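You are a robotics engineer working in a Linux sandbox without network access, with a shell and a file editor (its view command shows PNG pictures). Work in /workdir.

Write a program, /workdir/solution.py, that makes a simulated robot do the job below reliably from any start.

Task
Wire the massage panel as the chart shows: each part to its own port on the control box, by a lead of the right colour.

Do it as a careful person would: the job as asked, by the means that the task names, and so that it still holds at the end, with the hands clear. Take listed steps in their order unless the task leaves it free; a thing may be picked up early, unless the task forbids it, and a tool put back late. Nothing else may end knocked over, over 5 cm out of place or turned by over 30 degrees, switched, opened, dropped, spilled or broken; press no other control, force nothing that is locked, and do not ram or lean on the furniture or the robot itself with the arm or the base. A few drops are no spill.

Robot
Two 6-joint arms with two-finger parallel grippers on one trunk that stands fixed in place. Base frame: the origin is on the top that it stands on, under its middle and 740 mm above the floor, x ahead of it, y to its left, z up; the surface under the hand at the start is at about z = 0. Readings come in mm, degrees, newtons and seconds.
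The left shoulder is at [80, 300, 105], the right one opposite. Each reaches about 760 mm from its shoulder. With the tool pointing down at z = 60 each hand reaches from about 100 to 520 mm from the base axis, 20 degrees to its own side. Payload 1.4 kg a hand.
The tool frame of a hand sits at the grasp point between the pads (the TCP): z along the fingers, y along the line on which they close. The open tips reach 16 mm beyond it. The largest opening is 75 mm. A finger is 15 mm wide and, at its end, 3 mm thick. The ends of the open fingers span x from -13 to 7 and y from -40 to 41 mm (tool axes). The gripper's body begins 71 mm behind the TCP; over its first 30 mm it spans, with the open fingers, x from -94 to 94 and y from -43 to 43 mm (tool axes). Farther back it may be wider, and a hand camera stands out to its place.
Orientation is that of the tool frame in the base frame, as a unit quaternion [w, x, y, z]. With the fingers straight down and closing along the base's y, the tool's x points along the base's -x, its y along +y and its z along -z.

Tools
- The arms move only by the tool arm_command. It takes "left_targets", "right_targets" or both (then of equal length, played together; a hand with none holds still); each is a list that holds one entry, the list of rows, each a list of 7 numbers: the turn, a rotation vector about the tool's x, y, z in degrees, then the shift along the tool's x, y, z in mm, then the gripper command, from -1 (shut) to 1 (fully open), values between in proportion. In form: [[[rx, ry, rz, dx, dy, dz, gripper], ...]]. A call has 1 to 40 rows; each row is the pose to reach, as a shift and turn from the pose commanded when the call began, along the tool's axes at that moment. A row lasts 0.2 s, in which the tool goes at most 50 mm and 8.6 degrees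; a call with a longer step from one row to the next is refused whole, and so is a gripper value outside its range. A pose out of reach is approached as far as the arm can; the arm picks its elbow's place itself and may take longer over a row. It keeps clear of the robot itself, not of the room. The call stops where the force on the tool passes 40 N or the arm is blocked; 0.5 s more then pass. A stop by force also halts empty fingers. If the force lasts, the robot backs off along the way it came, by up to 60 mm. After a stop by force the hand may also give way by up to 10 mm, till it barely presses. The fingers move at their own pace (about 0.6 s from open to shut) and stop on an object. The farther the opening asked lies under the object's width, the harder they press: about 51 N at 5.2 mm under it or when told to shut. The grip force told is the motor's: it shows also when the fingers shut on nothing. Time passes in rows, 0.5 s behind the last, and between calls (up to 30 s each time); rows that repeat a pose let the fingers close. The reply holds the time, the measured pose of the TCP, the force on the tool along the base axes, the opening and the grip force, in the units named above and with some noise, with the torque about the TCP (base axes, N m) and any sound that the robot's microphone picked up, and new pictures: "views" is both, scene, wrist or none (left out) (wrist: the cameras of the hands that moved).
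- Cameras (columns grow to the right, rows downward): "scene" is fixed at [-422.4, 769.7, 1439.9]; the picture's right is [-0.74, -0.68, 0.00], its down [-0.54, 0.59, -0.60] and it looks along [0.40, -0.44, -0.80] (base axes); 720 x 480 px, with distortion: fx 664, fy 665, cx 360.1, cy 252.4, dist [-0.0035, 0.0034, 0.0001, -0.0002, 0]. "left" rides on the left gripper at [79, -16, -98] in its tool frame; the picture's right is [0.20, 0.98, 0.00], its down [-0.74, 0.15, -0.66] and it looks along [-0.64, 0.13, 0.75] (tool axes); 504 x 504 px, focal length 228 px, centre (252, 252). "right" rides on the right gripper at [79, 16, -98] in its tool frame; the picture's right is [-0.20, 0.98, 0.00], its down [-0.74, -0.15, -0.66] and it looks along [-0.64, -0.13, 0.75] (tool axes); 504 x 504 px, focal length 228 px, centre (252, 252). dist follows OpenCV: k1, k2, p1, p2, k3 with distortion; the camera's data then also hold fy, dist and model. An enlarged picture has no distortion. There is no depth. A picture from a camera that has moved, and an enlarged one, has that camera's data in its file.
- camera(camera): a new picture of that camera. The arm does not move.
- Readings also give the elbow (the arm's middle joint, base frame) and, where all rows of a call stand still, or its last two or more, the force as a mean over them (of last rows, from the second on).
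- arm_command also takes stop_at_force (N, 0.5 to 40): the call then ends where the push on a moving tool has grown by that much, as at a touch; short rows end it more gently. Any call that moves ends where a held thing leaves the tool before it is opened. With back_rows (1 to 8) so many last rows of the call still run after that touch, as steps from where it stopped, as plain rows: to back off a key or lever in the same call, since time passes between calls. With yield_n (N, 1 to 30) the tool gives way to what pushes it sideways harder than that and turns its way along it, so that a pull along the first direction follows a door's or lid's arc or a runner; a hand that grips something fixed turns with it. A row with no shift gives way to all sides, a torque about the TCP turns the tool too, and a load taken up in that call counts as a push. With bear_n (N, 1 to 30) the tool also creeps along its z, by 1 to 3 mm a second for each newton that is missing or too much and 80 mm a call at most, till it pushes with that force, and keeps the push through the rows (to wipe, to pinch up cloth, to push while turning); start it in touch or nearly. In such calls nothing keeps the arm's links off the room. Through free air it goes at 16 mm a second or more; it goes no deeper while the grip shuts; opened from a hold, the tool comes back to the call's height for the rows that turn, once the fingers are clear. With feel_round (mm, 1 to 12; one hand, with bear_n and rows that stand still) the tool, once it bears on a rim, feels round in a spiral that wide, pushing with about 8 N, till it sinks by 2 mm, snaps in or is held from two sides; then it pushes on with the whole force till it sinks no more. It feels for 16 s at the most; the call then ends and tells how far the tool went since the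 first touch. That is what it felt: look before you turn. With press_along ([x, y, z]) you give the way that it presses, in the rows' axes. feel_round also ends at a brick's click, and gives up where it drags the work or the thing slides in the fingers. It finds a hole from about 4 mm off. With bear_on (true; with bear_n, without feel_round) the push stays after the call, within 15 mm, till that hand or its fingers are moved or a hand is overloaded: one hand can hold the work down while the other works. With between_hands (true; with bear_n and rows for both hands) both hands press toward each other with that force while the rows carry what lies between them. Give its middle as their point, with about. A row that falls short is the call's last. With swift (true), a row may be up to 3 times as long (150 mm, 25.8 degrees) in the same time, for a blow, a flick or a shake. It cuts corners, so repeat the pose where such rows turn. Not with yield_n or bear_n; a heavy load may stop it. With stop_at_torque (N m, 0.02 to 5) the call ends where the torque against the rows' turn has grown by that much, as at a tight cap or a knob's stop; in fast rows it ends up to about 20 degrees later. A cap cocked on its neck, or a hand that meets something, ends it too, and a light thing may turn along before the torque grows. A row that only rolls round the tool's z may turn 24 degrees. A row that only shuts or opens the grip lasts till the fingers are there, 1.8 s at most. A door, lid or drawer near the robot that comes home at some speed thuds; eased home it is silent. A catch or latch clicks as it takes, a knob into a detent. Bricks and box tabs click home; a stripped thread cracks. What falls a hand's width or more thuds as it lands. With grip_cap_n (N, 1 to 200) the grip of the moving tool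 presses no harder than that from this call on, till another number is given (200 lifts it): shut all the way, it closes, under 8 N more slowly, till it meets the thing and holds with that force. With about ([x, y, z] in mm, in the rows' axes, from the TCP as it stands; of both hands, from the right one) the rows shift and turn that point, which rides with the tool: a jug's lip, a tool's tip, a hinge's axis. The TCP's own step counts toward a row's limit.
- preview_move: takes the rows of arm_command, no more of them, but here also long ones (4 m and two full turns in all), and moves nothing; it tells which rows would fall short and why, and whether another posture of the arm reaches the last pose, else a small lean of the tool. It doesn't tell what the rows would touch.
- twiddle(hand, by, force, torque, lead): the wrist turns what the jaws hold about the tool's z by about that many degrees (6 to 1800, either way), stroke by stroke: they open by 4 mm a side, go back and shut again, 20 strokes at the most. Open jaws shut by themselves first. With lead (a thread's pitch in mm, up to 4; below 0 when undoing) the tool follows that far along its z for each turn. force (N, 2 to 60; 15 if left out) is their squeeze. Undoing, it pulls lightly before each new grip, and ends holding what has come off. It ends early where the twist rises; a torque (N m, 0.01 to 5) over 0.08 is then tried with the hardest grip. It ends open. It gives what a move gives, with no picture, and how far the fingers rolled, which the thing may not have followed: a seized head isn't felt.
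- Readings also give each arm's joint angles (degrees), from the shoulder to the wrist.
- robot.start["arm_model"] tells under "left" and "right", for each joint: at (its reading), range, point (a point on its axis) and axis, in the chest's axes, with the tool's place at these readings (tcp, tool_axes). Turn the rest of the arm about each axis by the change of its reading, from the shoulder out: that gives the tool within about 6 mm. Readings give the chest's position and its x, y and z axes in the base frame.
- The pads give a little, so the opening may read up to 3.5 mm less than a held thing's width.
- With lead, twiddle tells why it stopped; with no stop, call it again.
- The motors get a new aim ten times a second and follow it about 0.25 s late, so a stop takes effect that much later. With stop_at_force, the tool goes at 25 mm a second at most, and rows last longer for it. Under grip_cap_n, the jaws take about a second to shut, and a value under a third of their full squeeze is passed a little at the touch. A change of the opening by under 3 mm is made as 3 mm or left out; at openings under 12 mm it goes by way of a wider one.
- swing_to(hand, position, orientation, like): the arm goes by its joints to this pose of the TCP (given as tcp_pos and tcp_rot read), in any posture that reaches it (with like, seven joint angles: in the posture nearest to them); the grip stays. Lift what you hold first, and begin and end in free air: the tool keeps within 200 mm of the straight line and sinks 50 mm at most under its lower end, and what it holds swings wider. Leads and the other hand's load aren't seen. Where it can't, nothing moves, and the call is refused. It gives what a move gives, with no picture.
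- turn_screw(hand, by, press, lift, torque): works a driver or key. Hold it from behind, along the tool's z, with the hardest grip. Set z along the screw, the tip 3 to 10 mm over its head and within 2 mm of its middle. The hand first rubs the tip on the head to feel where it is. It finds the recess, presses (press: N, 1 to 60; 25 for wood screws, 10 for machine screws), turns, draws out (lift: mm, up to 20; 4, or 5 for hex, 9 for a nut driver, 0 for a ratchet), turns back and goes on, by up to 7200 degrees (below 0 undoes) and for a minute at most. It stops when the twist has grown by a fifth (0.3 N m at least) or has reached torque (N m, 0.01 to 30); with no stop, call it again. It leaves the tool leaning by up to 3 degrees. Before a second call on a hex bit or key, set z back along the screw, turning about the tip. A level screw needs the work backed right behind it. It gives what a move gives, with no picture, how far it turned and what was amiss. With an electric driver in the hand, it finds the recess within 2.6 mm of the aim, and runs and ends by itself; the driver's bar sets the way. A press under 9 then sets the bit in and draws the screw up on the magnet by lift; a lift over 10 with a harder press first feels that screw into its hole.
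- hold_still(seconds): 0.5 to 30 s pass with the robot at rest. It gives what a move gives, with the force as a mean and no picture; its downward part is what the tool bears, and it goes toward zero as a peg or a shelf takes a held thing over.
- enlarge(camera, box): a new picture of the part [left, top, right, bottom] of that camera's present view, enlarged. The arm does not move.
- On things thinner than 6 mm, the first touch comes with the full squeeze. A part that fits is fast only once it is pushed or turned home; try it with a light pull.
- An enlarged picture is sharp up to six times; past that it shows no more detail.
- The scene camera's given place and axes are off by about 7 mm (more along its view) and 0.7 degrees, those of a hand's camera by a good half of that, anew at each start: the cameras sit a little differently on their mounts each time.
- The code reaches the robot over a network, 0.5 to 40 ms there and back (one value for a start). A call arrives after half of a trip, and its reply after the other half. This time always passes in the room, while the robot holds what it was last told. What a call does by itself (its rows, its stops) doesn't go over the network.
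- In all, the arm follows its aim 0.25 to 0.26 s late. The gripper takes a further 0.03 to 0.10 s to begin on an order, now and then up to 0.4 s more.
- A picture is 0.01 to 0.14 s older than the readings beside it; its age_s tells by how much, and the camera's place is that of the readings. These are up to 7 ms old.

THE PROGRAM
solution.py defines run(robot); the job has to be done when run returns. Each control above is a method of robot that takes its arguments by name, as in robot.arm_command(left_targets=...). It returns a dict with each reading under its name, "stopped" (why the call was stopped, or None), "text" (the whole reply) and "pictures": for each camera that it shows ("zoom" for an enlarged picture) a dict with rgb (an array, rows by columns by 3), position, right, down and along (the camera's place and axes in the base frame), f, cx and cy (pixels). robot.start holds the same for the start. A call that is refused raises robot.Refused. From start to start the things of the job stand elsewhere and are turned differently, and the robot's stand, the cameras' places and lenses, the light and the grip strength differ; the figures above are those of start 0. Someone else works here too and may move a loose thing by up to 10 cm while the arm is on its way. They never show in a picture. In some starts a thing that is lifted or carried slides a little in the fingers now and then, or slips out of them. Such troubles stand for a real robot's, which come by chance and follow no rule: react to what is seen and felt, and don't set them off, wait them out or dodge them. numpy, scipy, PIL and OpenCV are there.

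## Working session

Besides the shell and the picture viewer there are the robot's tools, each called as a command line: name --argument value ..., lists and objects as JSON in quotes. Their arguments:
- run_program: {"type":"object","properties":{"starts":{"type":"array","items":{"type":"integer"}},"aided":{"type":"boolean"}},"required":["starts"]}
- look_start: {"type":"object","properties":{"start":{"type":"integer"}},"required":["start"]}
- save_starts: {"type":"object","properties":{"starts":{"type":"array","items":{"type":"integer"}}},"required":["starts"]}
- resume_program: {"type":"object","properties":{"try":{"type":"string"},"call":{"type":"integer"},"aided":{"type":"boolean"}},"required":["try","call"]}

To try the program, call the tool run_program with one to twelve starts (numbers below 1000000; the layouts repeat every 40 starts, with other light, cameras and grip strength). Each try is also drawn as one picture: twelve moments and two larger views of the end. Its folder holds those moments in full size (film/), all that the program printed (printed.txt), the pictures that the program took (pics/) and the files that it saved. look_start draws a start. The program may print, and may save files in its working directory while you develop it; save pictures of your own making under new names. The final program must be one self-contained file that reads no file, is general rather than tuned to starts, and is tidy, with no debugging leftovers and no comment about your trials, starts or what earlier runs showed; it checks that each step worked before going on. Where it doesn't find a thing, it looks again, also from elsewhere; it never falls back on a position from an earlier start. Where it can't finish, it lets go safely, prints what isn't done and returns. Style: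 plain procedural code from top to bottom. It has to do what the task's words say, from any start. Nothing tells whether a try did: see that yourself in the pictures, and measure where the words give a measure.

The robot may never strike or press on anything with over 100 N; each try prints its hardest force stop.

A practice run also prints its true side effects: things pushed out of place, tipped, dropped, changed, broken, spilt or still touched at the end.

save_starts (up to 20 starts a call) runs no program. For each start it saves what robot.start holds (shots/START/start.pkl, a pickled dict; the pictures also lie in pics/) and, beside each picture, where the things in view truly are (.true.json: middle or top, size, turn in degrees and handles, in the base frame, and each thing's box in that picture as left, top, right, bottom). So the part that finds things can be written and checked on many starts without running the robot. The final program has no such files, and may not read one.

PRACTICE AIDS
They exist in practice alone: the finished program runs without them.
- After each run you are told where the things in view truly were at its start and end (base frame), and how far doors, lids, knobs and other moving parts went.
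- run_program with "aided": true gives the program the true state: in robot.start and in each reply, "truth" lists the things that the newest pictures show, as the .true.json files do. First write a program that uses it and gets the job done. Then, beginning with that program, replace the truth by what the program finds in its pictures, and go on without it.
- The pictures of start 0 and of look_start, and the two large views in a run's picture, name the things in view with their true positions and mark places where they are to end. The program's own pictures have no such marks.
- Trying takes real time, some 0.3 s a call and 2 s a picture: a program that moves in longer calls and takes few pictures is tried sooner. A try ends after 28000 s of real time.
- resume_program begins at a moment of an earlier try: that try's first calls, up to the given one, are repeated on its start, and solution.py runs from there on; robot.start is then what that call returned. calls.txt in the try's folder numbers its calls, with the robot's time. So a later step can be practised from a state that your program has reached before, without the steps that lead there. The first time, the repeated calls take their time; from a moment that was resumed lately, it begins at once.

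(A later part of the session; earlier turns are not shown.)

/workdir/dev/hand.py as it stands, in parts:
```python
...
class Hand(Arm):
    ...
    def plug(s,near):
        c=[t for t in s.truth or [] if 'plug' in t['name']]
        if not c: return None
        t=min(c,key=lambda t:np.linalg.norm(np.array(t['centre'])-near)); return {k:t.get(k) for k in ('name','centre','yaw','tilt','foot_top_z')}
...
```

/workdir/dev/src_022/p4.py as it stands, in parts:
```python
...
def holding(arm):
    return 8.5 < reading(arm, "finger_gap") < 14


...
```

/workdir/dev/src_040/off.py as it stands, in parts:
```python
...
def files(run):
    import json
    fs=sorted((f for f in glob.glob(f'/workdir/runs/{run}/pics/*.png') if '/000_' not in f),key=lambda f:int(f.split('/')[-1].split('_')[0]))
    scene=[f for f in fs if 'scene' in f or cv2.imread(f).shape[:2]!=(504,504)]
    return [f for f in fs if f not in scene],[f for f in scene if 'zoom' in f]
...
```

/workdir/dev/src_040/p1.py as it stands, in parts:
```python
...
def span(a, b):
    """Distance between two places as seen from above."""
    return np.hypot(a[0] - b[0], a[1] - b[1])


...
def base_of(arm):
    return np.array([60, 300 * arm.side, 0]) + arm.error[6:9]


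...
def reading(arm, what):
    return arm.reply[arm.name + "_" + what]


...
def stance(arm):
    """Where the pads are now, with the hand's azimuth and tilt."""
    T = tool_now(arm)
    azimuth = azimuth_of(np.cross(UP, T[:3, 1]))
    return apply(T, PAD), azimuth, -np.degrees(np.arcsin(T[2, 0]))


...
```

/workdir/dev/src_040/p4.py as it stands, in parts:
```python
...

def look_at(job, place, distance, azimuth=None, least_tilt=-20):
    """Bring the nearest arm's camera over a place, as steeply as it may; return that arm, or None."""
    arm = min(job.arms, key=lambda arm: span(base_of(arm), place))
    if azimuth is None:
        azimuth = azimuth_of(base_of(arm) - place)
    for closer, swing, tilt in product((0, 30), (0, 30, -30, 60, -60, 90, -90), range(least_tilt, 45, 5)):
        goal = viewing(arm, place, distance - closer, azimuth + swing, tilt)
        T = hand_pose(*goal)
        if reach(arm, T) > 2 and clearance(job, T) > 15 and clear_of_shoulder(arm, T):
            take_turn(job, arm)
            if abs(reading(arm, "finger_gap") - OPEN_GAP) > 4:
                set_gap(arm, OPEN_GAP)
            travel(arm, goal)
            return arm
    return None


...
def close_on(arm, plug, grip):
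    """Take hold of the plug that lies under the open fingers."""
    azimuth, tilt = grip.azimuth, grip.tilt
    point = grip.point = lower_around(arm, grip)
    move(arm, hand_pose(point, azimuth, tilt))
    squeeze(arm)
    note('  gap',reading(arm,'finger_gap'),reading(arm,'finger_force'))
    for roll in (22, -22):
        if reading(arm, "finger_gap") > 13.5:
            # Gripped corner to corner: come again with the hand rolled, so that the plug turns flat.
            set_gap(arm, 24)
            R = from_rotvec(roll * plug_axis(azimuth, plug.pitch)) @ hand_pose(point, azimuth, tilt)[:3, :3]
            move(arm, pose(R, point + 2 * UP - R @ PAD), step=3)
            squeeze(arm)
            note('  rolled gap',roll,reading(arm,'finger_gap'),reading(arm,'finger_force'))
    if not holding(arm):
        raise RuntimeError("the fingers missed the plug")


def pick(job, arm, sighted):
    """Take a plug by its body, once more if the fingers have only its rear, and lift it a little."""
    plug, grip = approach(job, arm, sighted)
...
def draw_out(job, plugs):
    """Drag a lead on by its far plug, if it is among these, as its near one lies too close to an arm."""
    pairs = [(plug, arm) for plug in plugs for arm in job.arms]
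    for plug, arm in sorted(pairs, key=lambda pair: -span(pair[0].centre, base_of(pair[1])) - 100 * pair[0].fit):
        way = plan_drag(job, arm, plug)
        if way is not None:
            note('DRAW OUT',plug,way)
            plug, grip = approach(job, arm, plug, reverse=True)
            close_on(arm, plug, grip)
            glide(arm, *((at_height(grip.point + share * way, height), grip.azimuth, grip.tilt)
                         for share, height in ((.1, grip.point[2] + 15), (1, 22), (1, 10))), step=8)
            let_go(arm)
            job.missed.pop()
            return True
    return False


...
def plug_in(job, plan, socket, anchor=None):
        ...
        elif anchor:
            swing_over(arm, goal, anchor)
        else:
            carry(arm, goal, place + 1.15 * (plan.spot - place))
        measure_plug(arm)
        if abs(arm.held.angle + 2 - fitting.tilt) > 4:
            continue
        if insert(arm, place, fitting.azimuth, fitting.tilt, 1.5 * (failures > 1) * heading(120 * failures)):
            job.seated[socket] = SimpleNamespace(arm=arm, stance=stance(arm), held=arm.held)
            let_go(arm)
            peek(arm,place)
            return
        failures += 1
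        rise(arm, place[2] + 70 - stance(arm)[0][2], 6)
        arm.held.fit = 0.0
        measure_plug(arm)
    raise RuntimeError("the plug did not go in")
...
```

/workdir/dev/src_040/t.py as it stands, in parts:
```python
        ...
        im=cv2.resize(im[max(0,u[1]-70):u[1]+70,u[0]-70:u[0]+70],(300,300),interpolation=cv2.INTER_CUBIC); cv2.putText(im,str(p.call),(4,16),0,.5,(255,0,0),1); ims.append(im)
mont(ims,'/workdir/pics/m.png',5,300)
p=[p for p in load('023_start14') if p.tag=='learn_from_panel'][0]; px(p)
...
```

View /workdir/runs/040_start34/film.png

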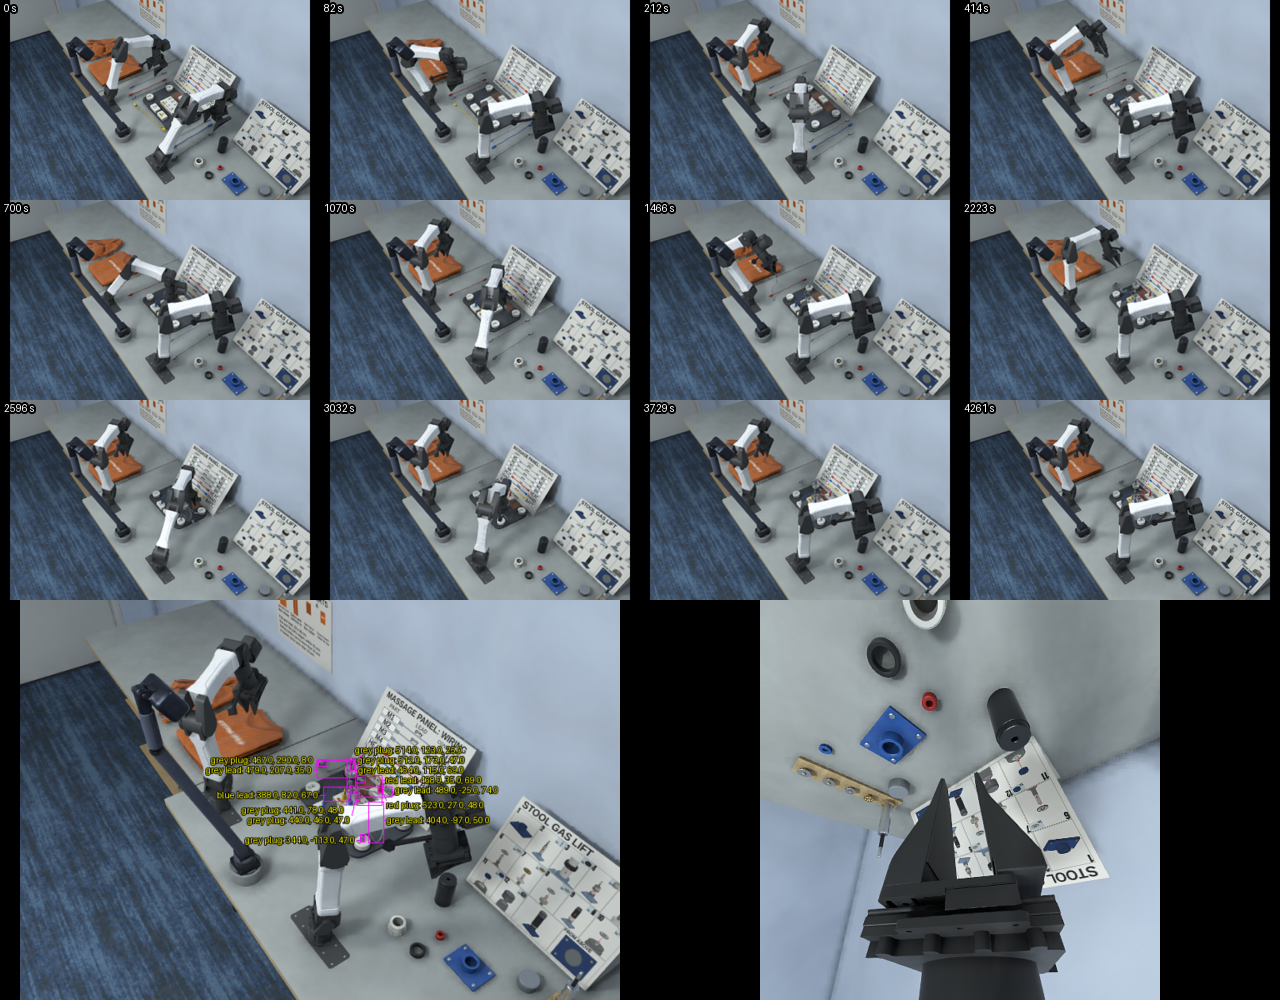

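```bash
cd /workdir/src && cat > cs.py <<'E'
import sys,glob,cv2,numpy as np
# cs.py RUN from to cols size [step]
run,a,b,cols,size=sys.argv[1],*map(int,sys.argv[2:6]); step=int(sys.argv[6]) if len(sys.argv)>6 else 1
fs=sorted((int(f.split('/')[-1].split('_')[0]),f) for f in glob.glob(f'/workdir/runs/{run}/pics/*.png'))
ims=[]
for n,f in [x for x in fs if a<=x[0]<=b][::step]:
    im=cv2.resize(cv2.imread(f),(size,size),interpolation=cv2.INTER_AREA); im=(255*(im/255)**.8).astype('u1'); cv2.putText(im,str(n),(3,14),0,.5,(0,255,255),1); ims.append(im)
while len(ims)%cols: ims.append(0*ims[0])
cv2.imwrite('/workdir/pics/m.png',np.vstack([np.hstack(ims[i:i+cols]) for i in range(0,len(ims),cols)])); print(len(ims))
E
python3 cs.py 040_start34 350 530 10 160
```

```text
50
```

View /workdir/pics/m.png

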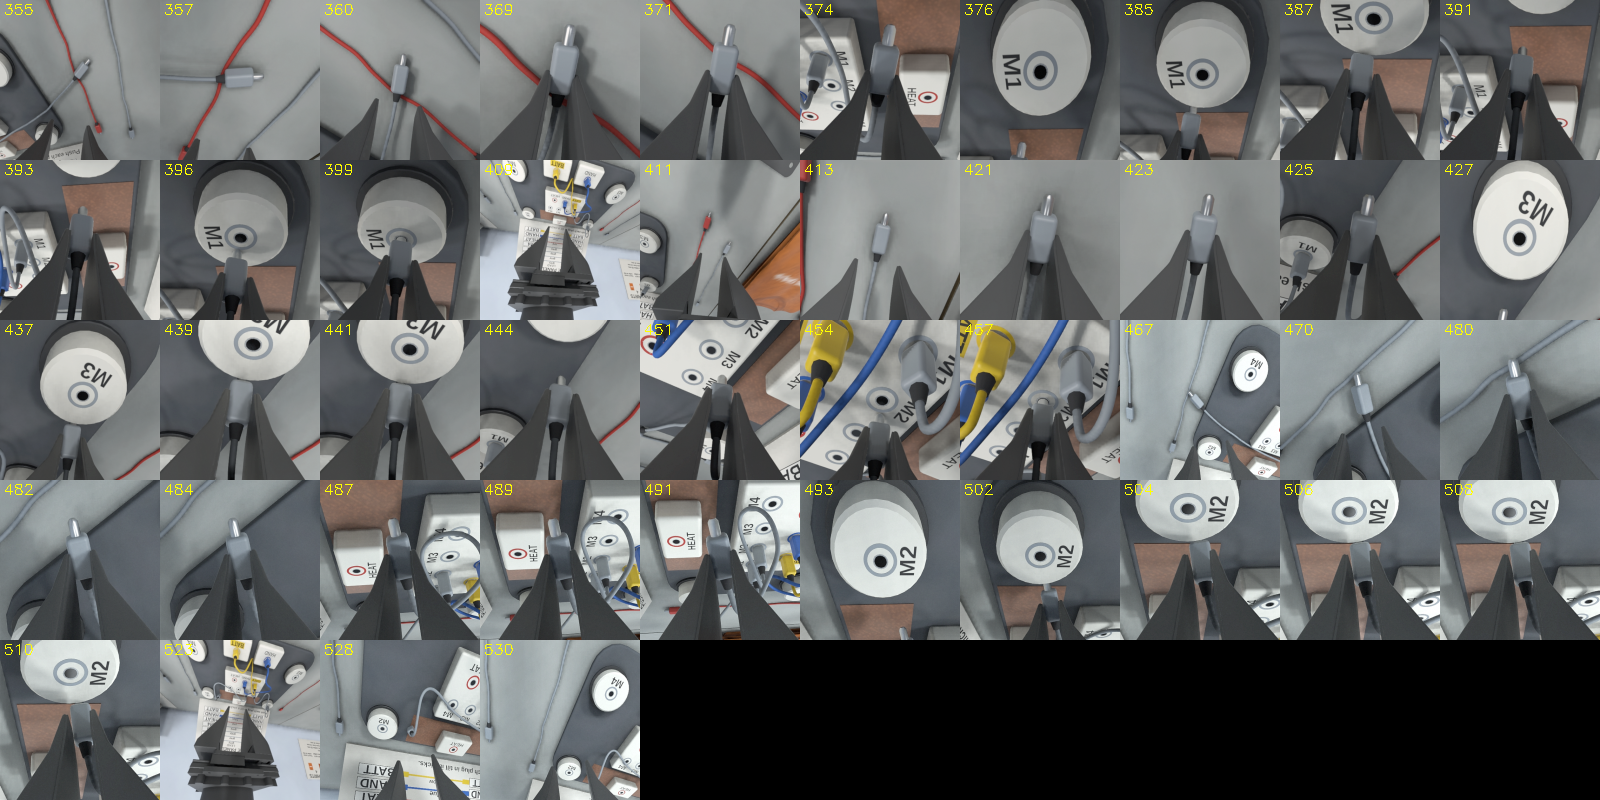

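```bash
cd /workdir/src && cat > cl.py <<'E'
import sys,glob,cv2,numpy as np
# cl.py RUN cols size call...
run,cols,size=sys.argv[1],int(sys.argv[2]),int(sys.argv[3]); ims=[]
for n in map(int,sys.argv[4:]):
    f=glob.glob(f'/workdir/runs/{run}/pics/{n:03d}_*.png')[0]
    im=cv2.resize(cv2.imread(f),(size,size),interpolation=cv2.INTER_AREA); im=(255*(im/255)**.7).astype('u1'); cv2.putText(im,str(n),(3,14),0,.5,(0,255,255),1); ims.append(im)
while len(ims)%cols: ims.append(0*ims[0])
cv2.imwrite('/workdir/pics/m.png',np.vstack([np.hstack(ims[i:i+cols]) for i in range(0,len(ims),cols)]))
E
python3 cl.py 040_start34 4 400 467 470 480 482 487 504 510 528; sed -n 468,482p ../runs/040_start34/calls.txt | tr '\n' ';'
```

```text
468 642.8 s arm_command;469 643.7 s arm_command;470 644.6 s arm_command;471 645.7 s arm_command;472 649.7 s arm_command;473 650.6 s arm_command;474 654.3 s arm_command;475 654.3 s camera;476 659.4 s arm_command;477 660.3 s arm_command;478 663.8 s arm_command;479 663.8 s enlarge;480 666.8 s arm_command;481 666.8 s enlarge;482 670.7 s arm_command;
```

View /workdir/pics/m.png

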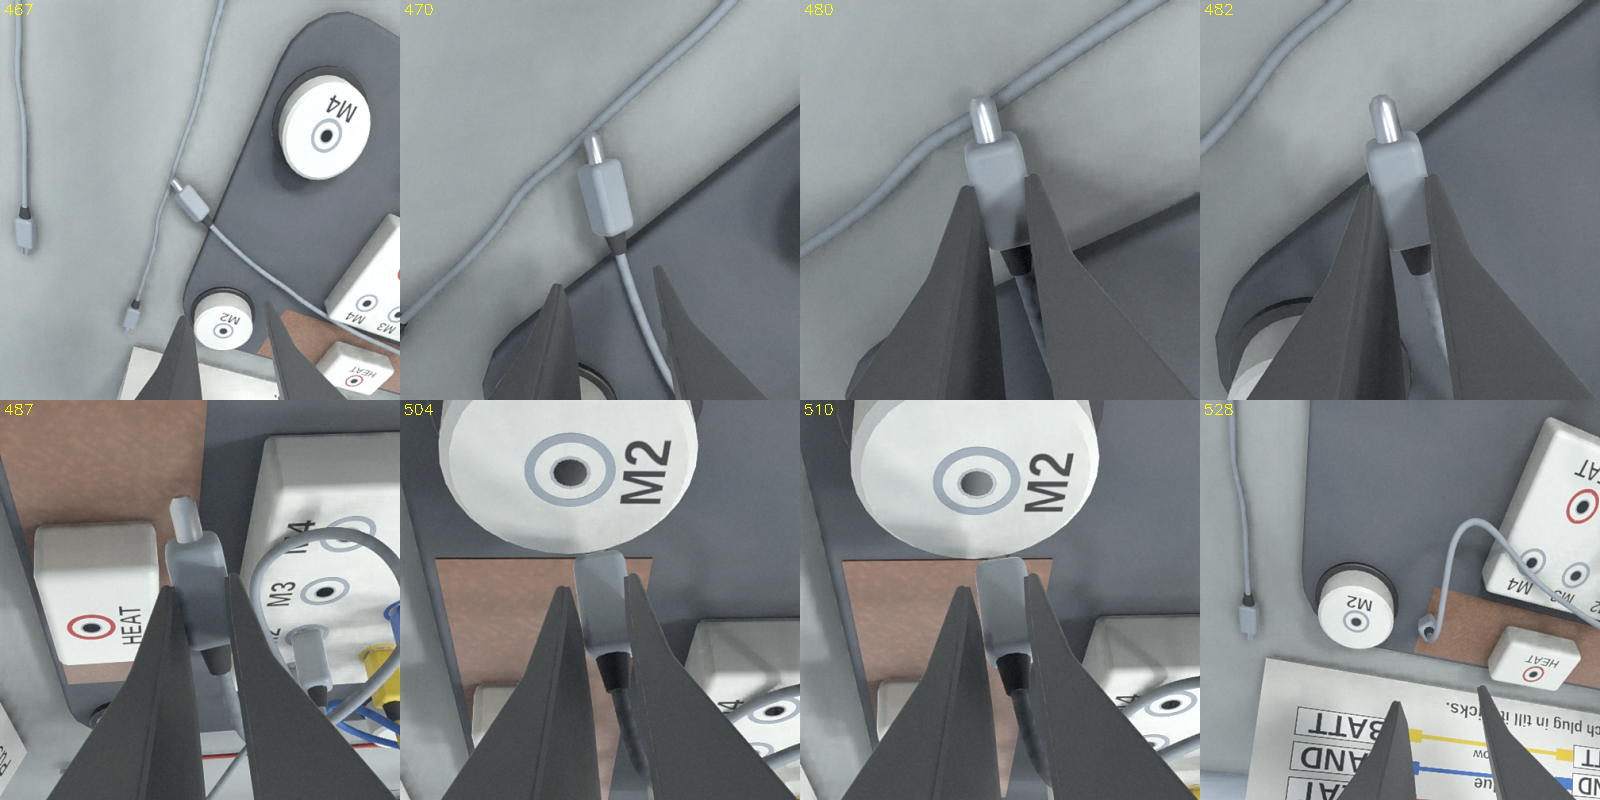

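```bash
cd /workdir/src && ls ../runs/040_start34/pics | grep 'png' | grep -v zoom | sed 's/_.*//' | sort -n | awk '$1>500' | tr '\n' ' '; cat > cp.py <<'E'
import sys,glob,cv2,numpy as np
# cp.py RUN cols size call... : upper middle part of overview pictures
run,cols,size=sys.argv[1],int(sys.argv[2]),int(sys.argv[3]); ims=[]
for n in map(int,sys.argv[4:]):
    f=glob.glob(f'/workdir/runs/{run}/pics/{n:03d}_*.png')[0]
    im=cv2.imread(f)[0:270,40:460]; im=cv2.resize(im,(size,size*270//420),interpolation=cv2.INTER_CUBIC); im=(255*(im/255)**.8).astype('u1'); cv2.putText(im,str(n),(3,14),0,.5,(0,255,255),1); ims.append(im)
while len(ims)%cols: ims.append(0*ims[0])
cv2.imwrite('/workdir/pics/m.png',np.vstack([np.hstack(ims[i:i+cols]) for i in range(0,len(ims),cols)]))
E
```

```text
523 550 575 600 634 654 785 829 916 957 1115 1220 1385 1440 1444 1447 1487 1491 1493 1495 1608 1698 1700 1726 1728 1775 1836 1858 1895 2113 2115 2269 2430 2432 2598 2600 2654 2656 2690 2729 2765 2803 2818 2831 2846 2861 2874 2890 2903 2917 2932 2946 
```

```bash
cd /workdir/src && python3 cp.py 040_start34 5 320 523 550 634 654 785 829 916 957 1115 1220 1385 1440 1444 1447 1487 1495 1608 1698 1726 1775 1858 1895 2113 2269 2430 2598 2654 2729 2803 2946
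```

```text
(no output)
```

View /workdir/pics/m.png

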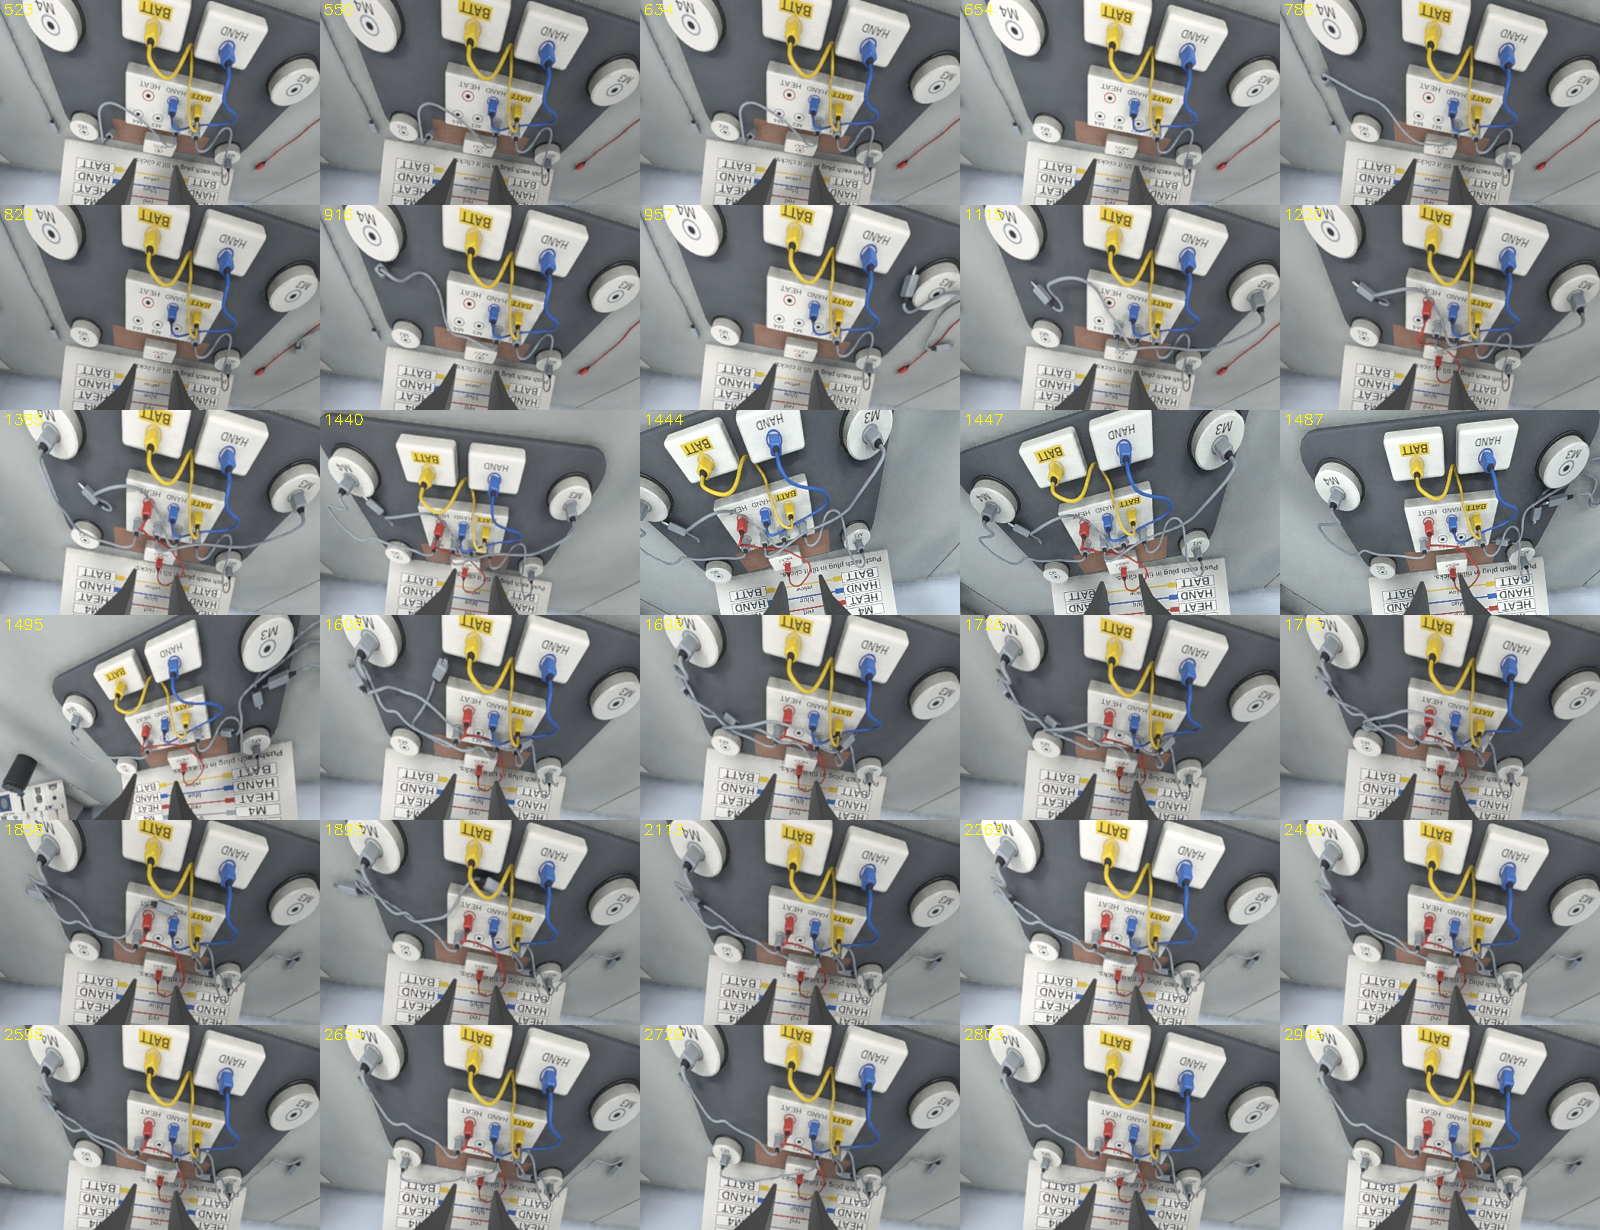

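```bash
cd /workdir/src && ls ../runs/040_start30/pics | grep 'png' | grep -v zoom | sed 's/_.*//' | sort -n | awk '$1>100' | tr '\n' ' '; python3 cp.py 040_start30 5 320 $(ls ../runs/040_start30/pics | grep 'png' | grep -v zoom | sed 's/_.*//' | sort -n | awk '$1>400' | head -25)
```

```text
177 292 405 513 557 737 839 940 1044 1150 1193 1237 1396 1424 1466 1560 1606 1634 1671 1711 1791 1916 1969 
```

View /workdir/pics/m.png

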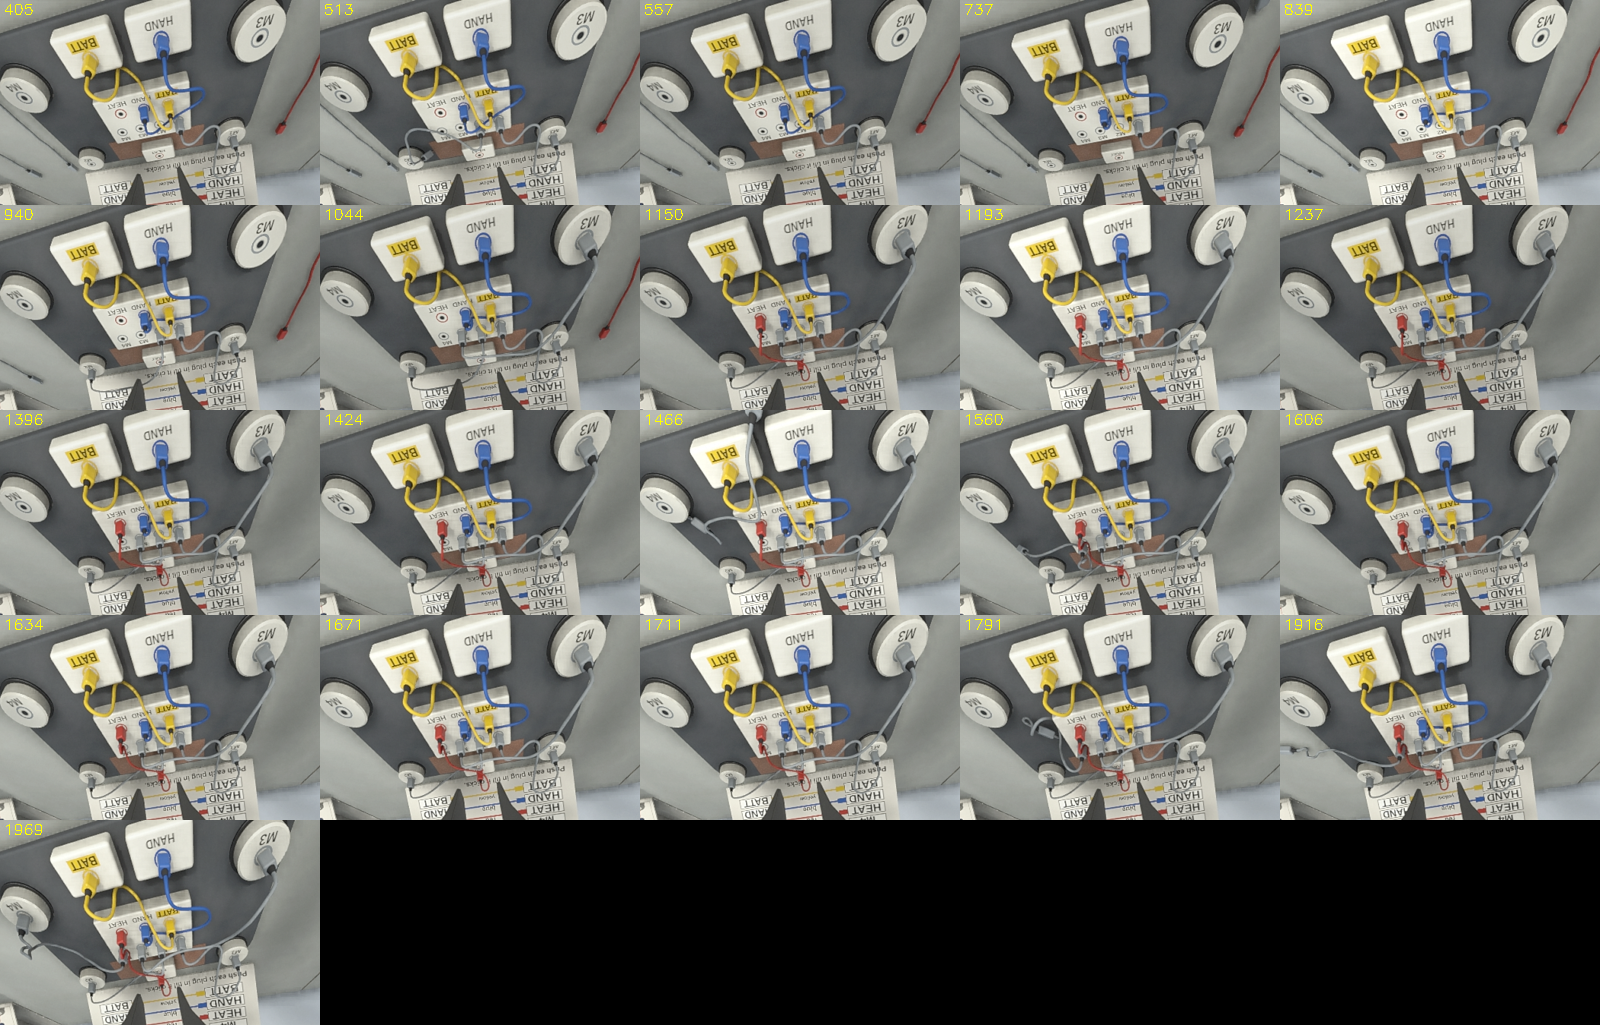

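```bash
cd /workdir/src && python3 cs.py 040_start30 462 512 5 320
```

```text
15
```

View /workdir/pics/m.png

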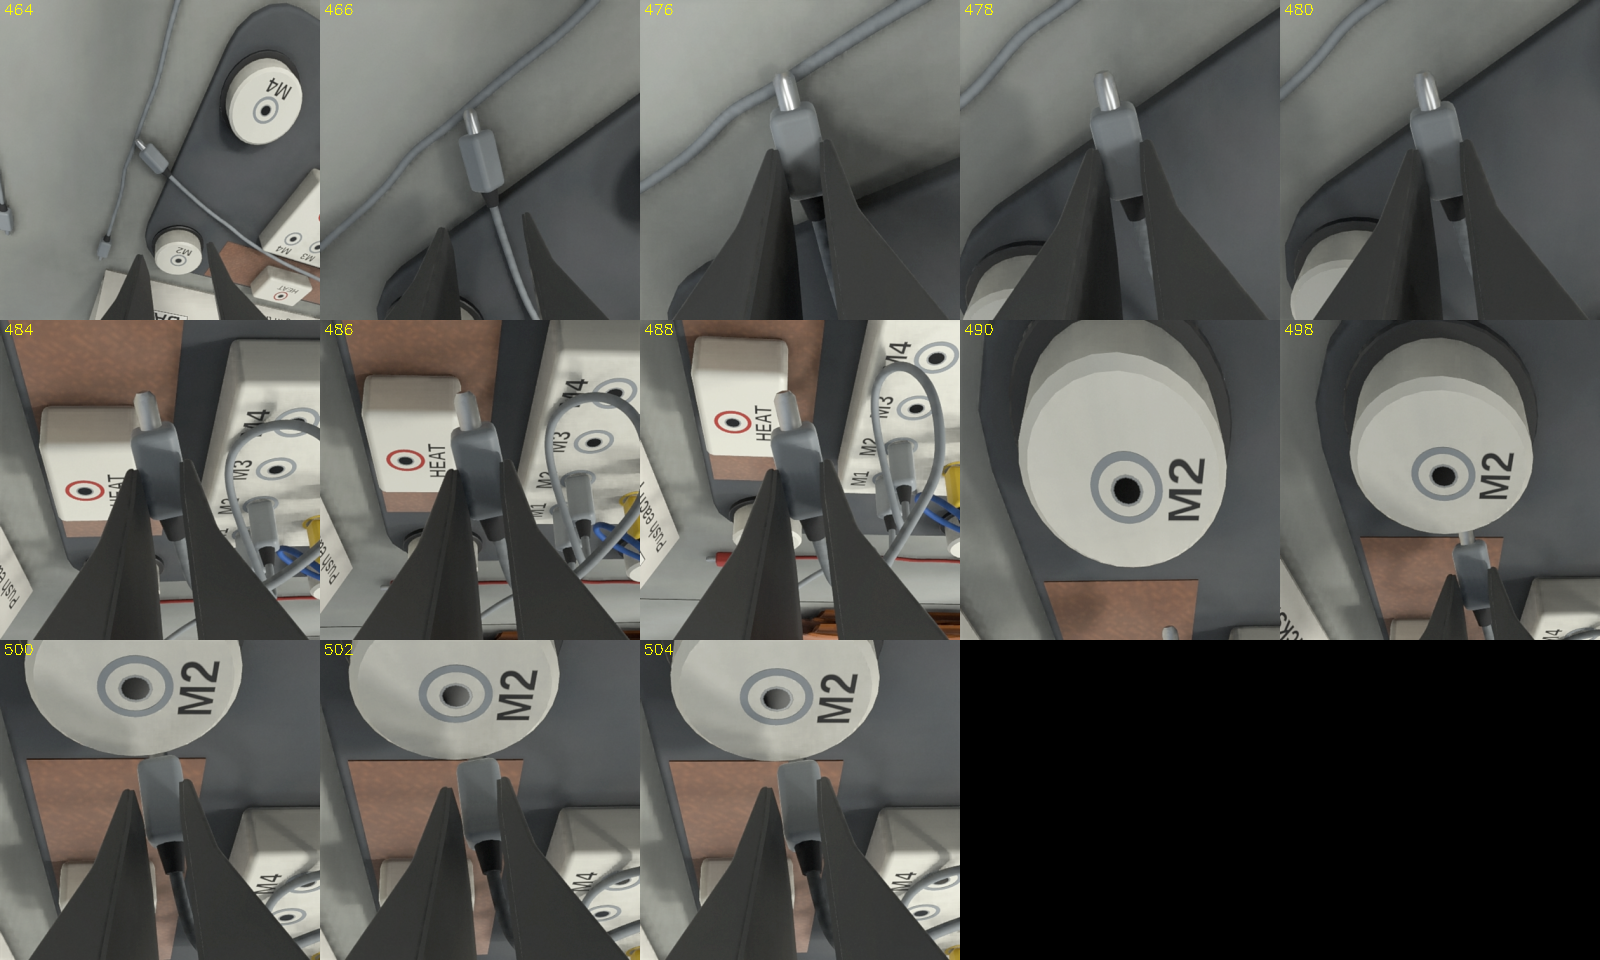

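```bash
cd /workdir/src && ls ../runs/040_start36/pics | grep 'png' | grep -v zoom | sed 's/_.*//' | sort -n | awk '$1>500' | tr '\n' ' '; python3 cs.py 040_start36 740 860 8 200
```

```text
509 613 726 795 859 928 975 1147 24
```

View /workdir/pics/m.png

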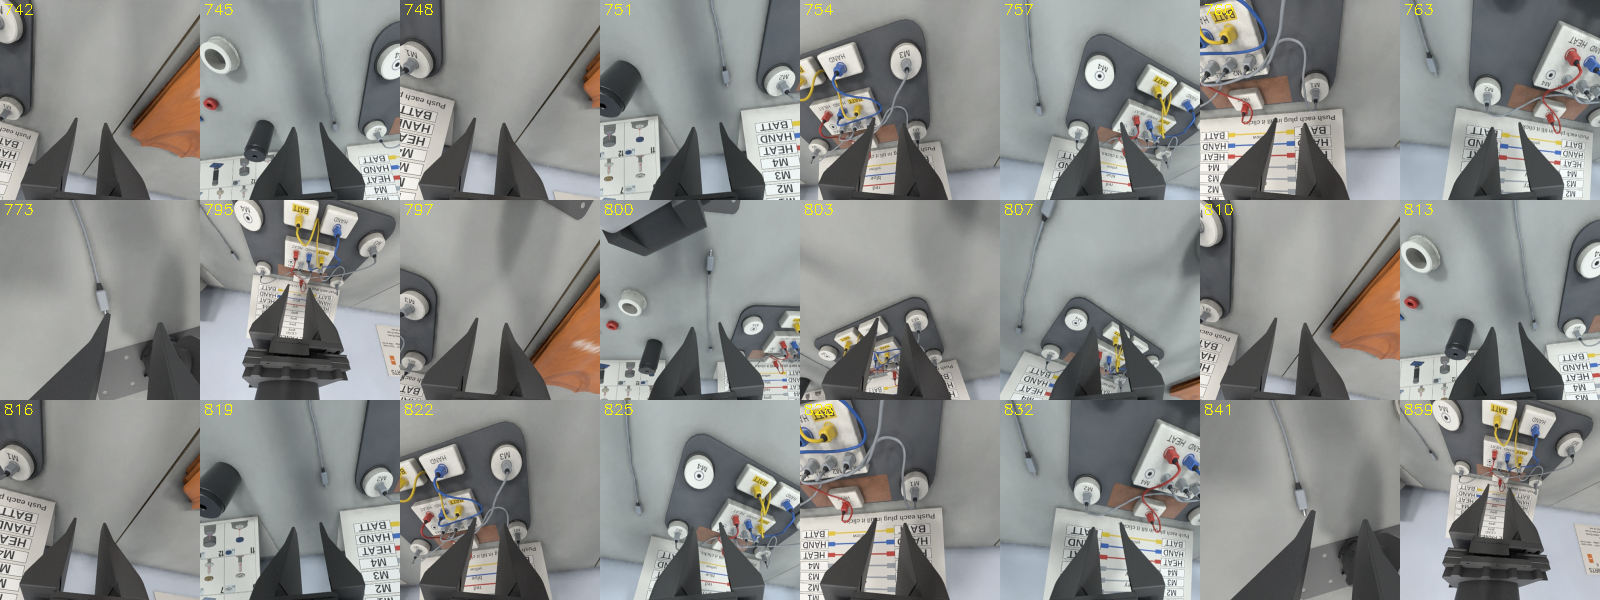

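```bash
cd /workdir/src && python3 - <<'E'
p=open('p4.py').read()
def rep(a,b):
    global p
    assert p.count(a)==1,a
    p=p.replace(a,b)
rep('''def look_at(job, place, distance, azimuth=None, least_tilt=-20):
    """Bring the nearest arm's camera over a place, as steeply as it may; return that arm, or None."""
    arm = min(job.arms, key=lambda arm: span(base_of(arm), place))
''','''def nearest_arm(job, place):
    return min(job.arms, key=lambda arm: span(base_of(arm), place))


def look_at(job, place, distance, azimuth=None, least_tilt=-20):
    """Bring the nearest arm's camera over a place, as steeply as it may; return that arm, or None."""
    arm = nearest_arm(job, place)
''')
rep('''    pairs = [(plug, arm) for plug in plugs for arm in job.arms]
''','''    pairs = [(plug, nearest_arm(job, plug.centre)) for plug in plugs]
''')
rep('''    if not holding(arm):
        raise RuntimeError("the fingers missed the seated plug")
''','''    if not holding(arm):
        job.seated[socket].misses += 1
        if job.seated[socket].misses > 1 and reading(arm, "finger_gap") < 6:
            del job.seated[socket]
        raise RuntimeError("the fingers missed the seated plug")
''')
rep('SimpleNamespace(arm=arm, stance=stance(arm), held=arm.held)','SimpleNamespace(arm=arm, stance=stance(arm), held=arm.held, misses=0)')
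open('p4.py','w').write(p)
E
LIMIT=3 ./mk 0
```

```text
(no output)
```

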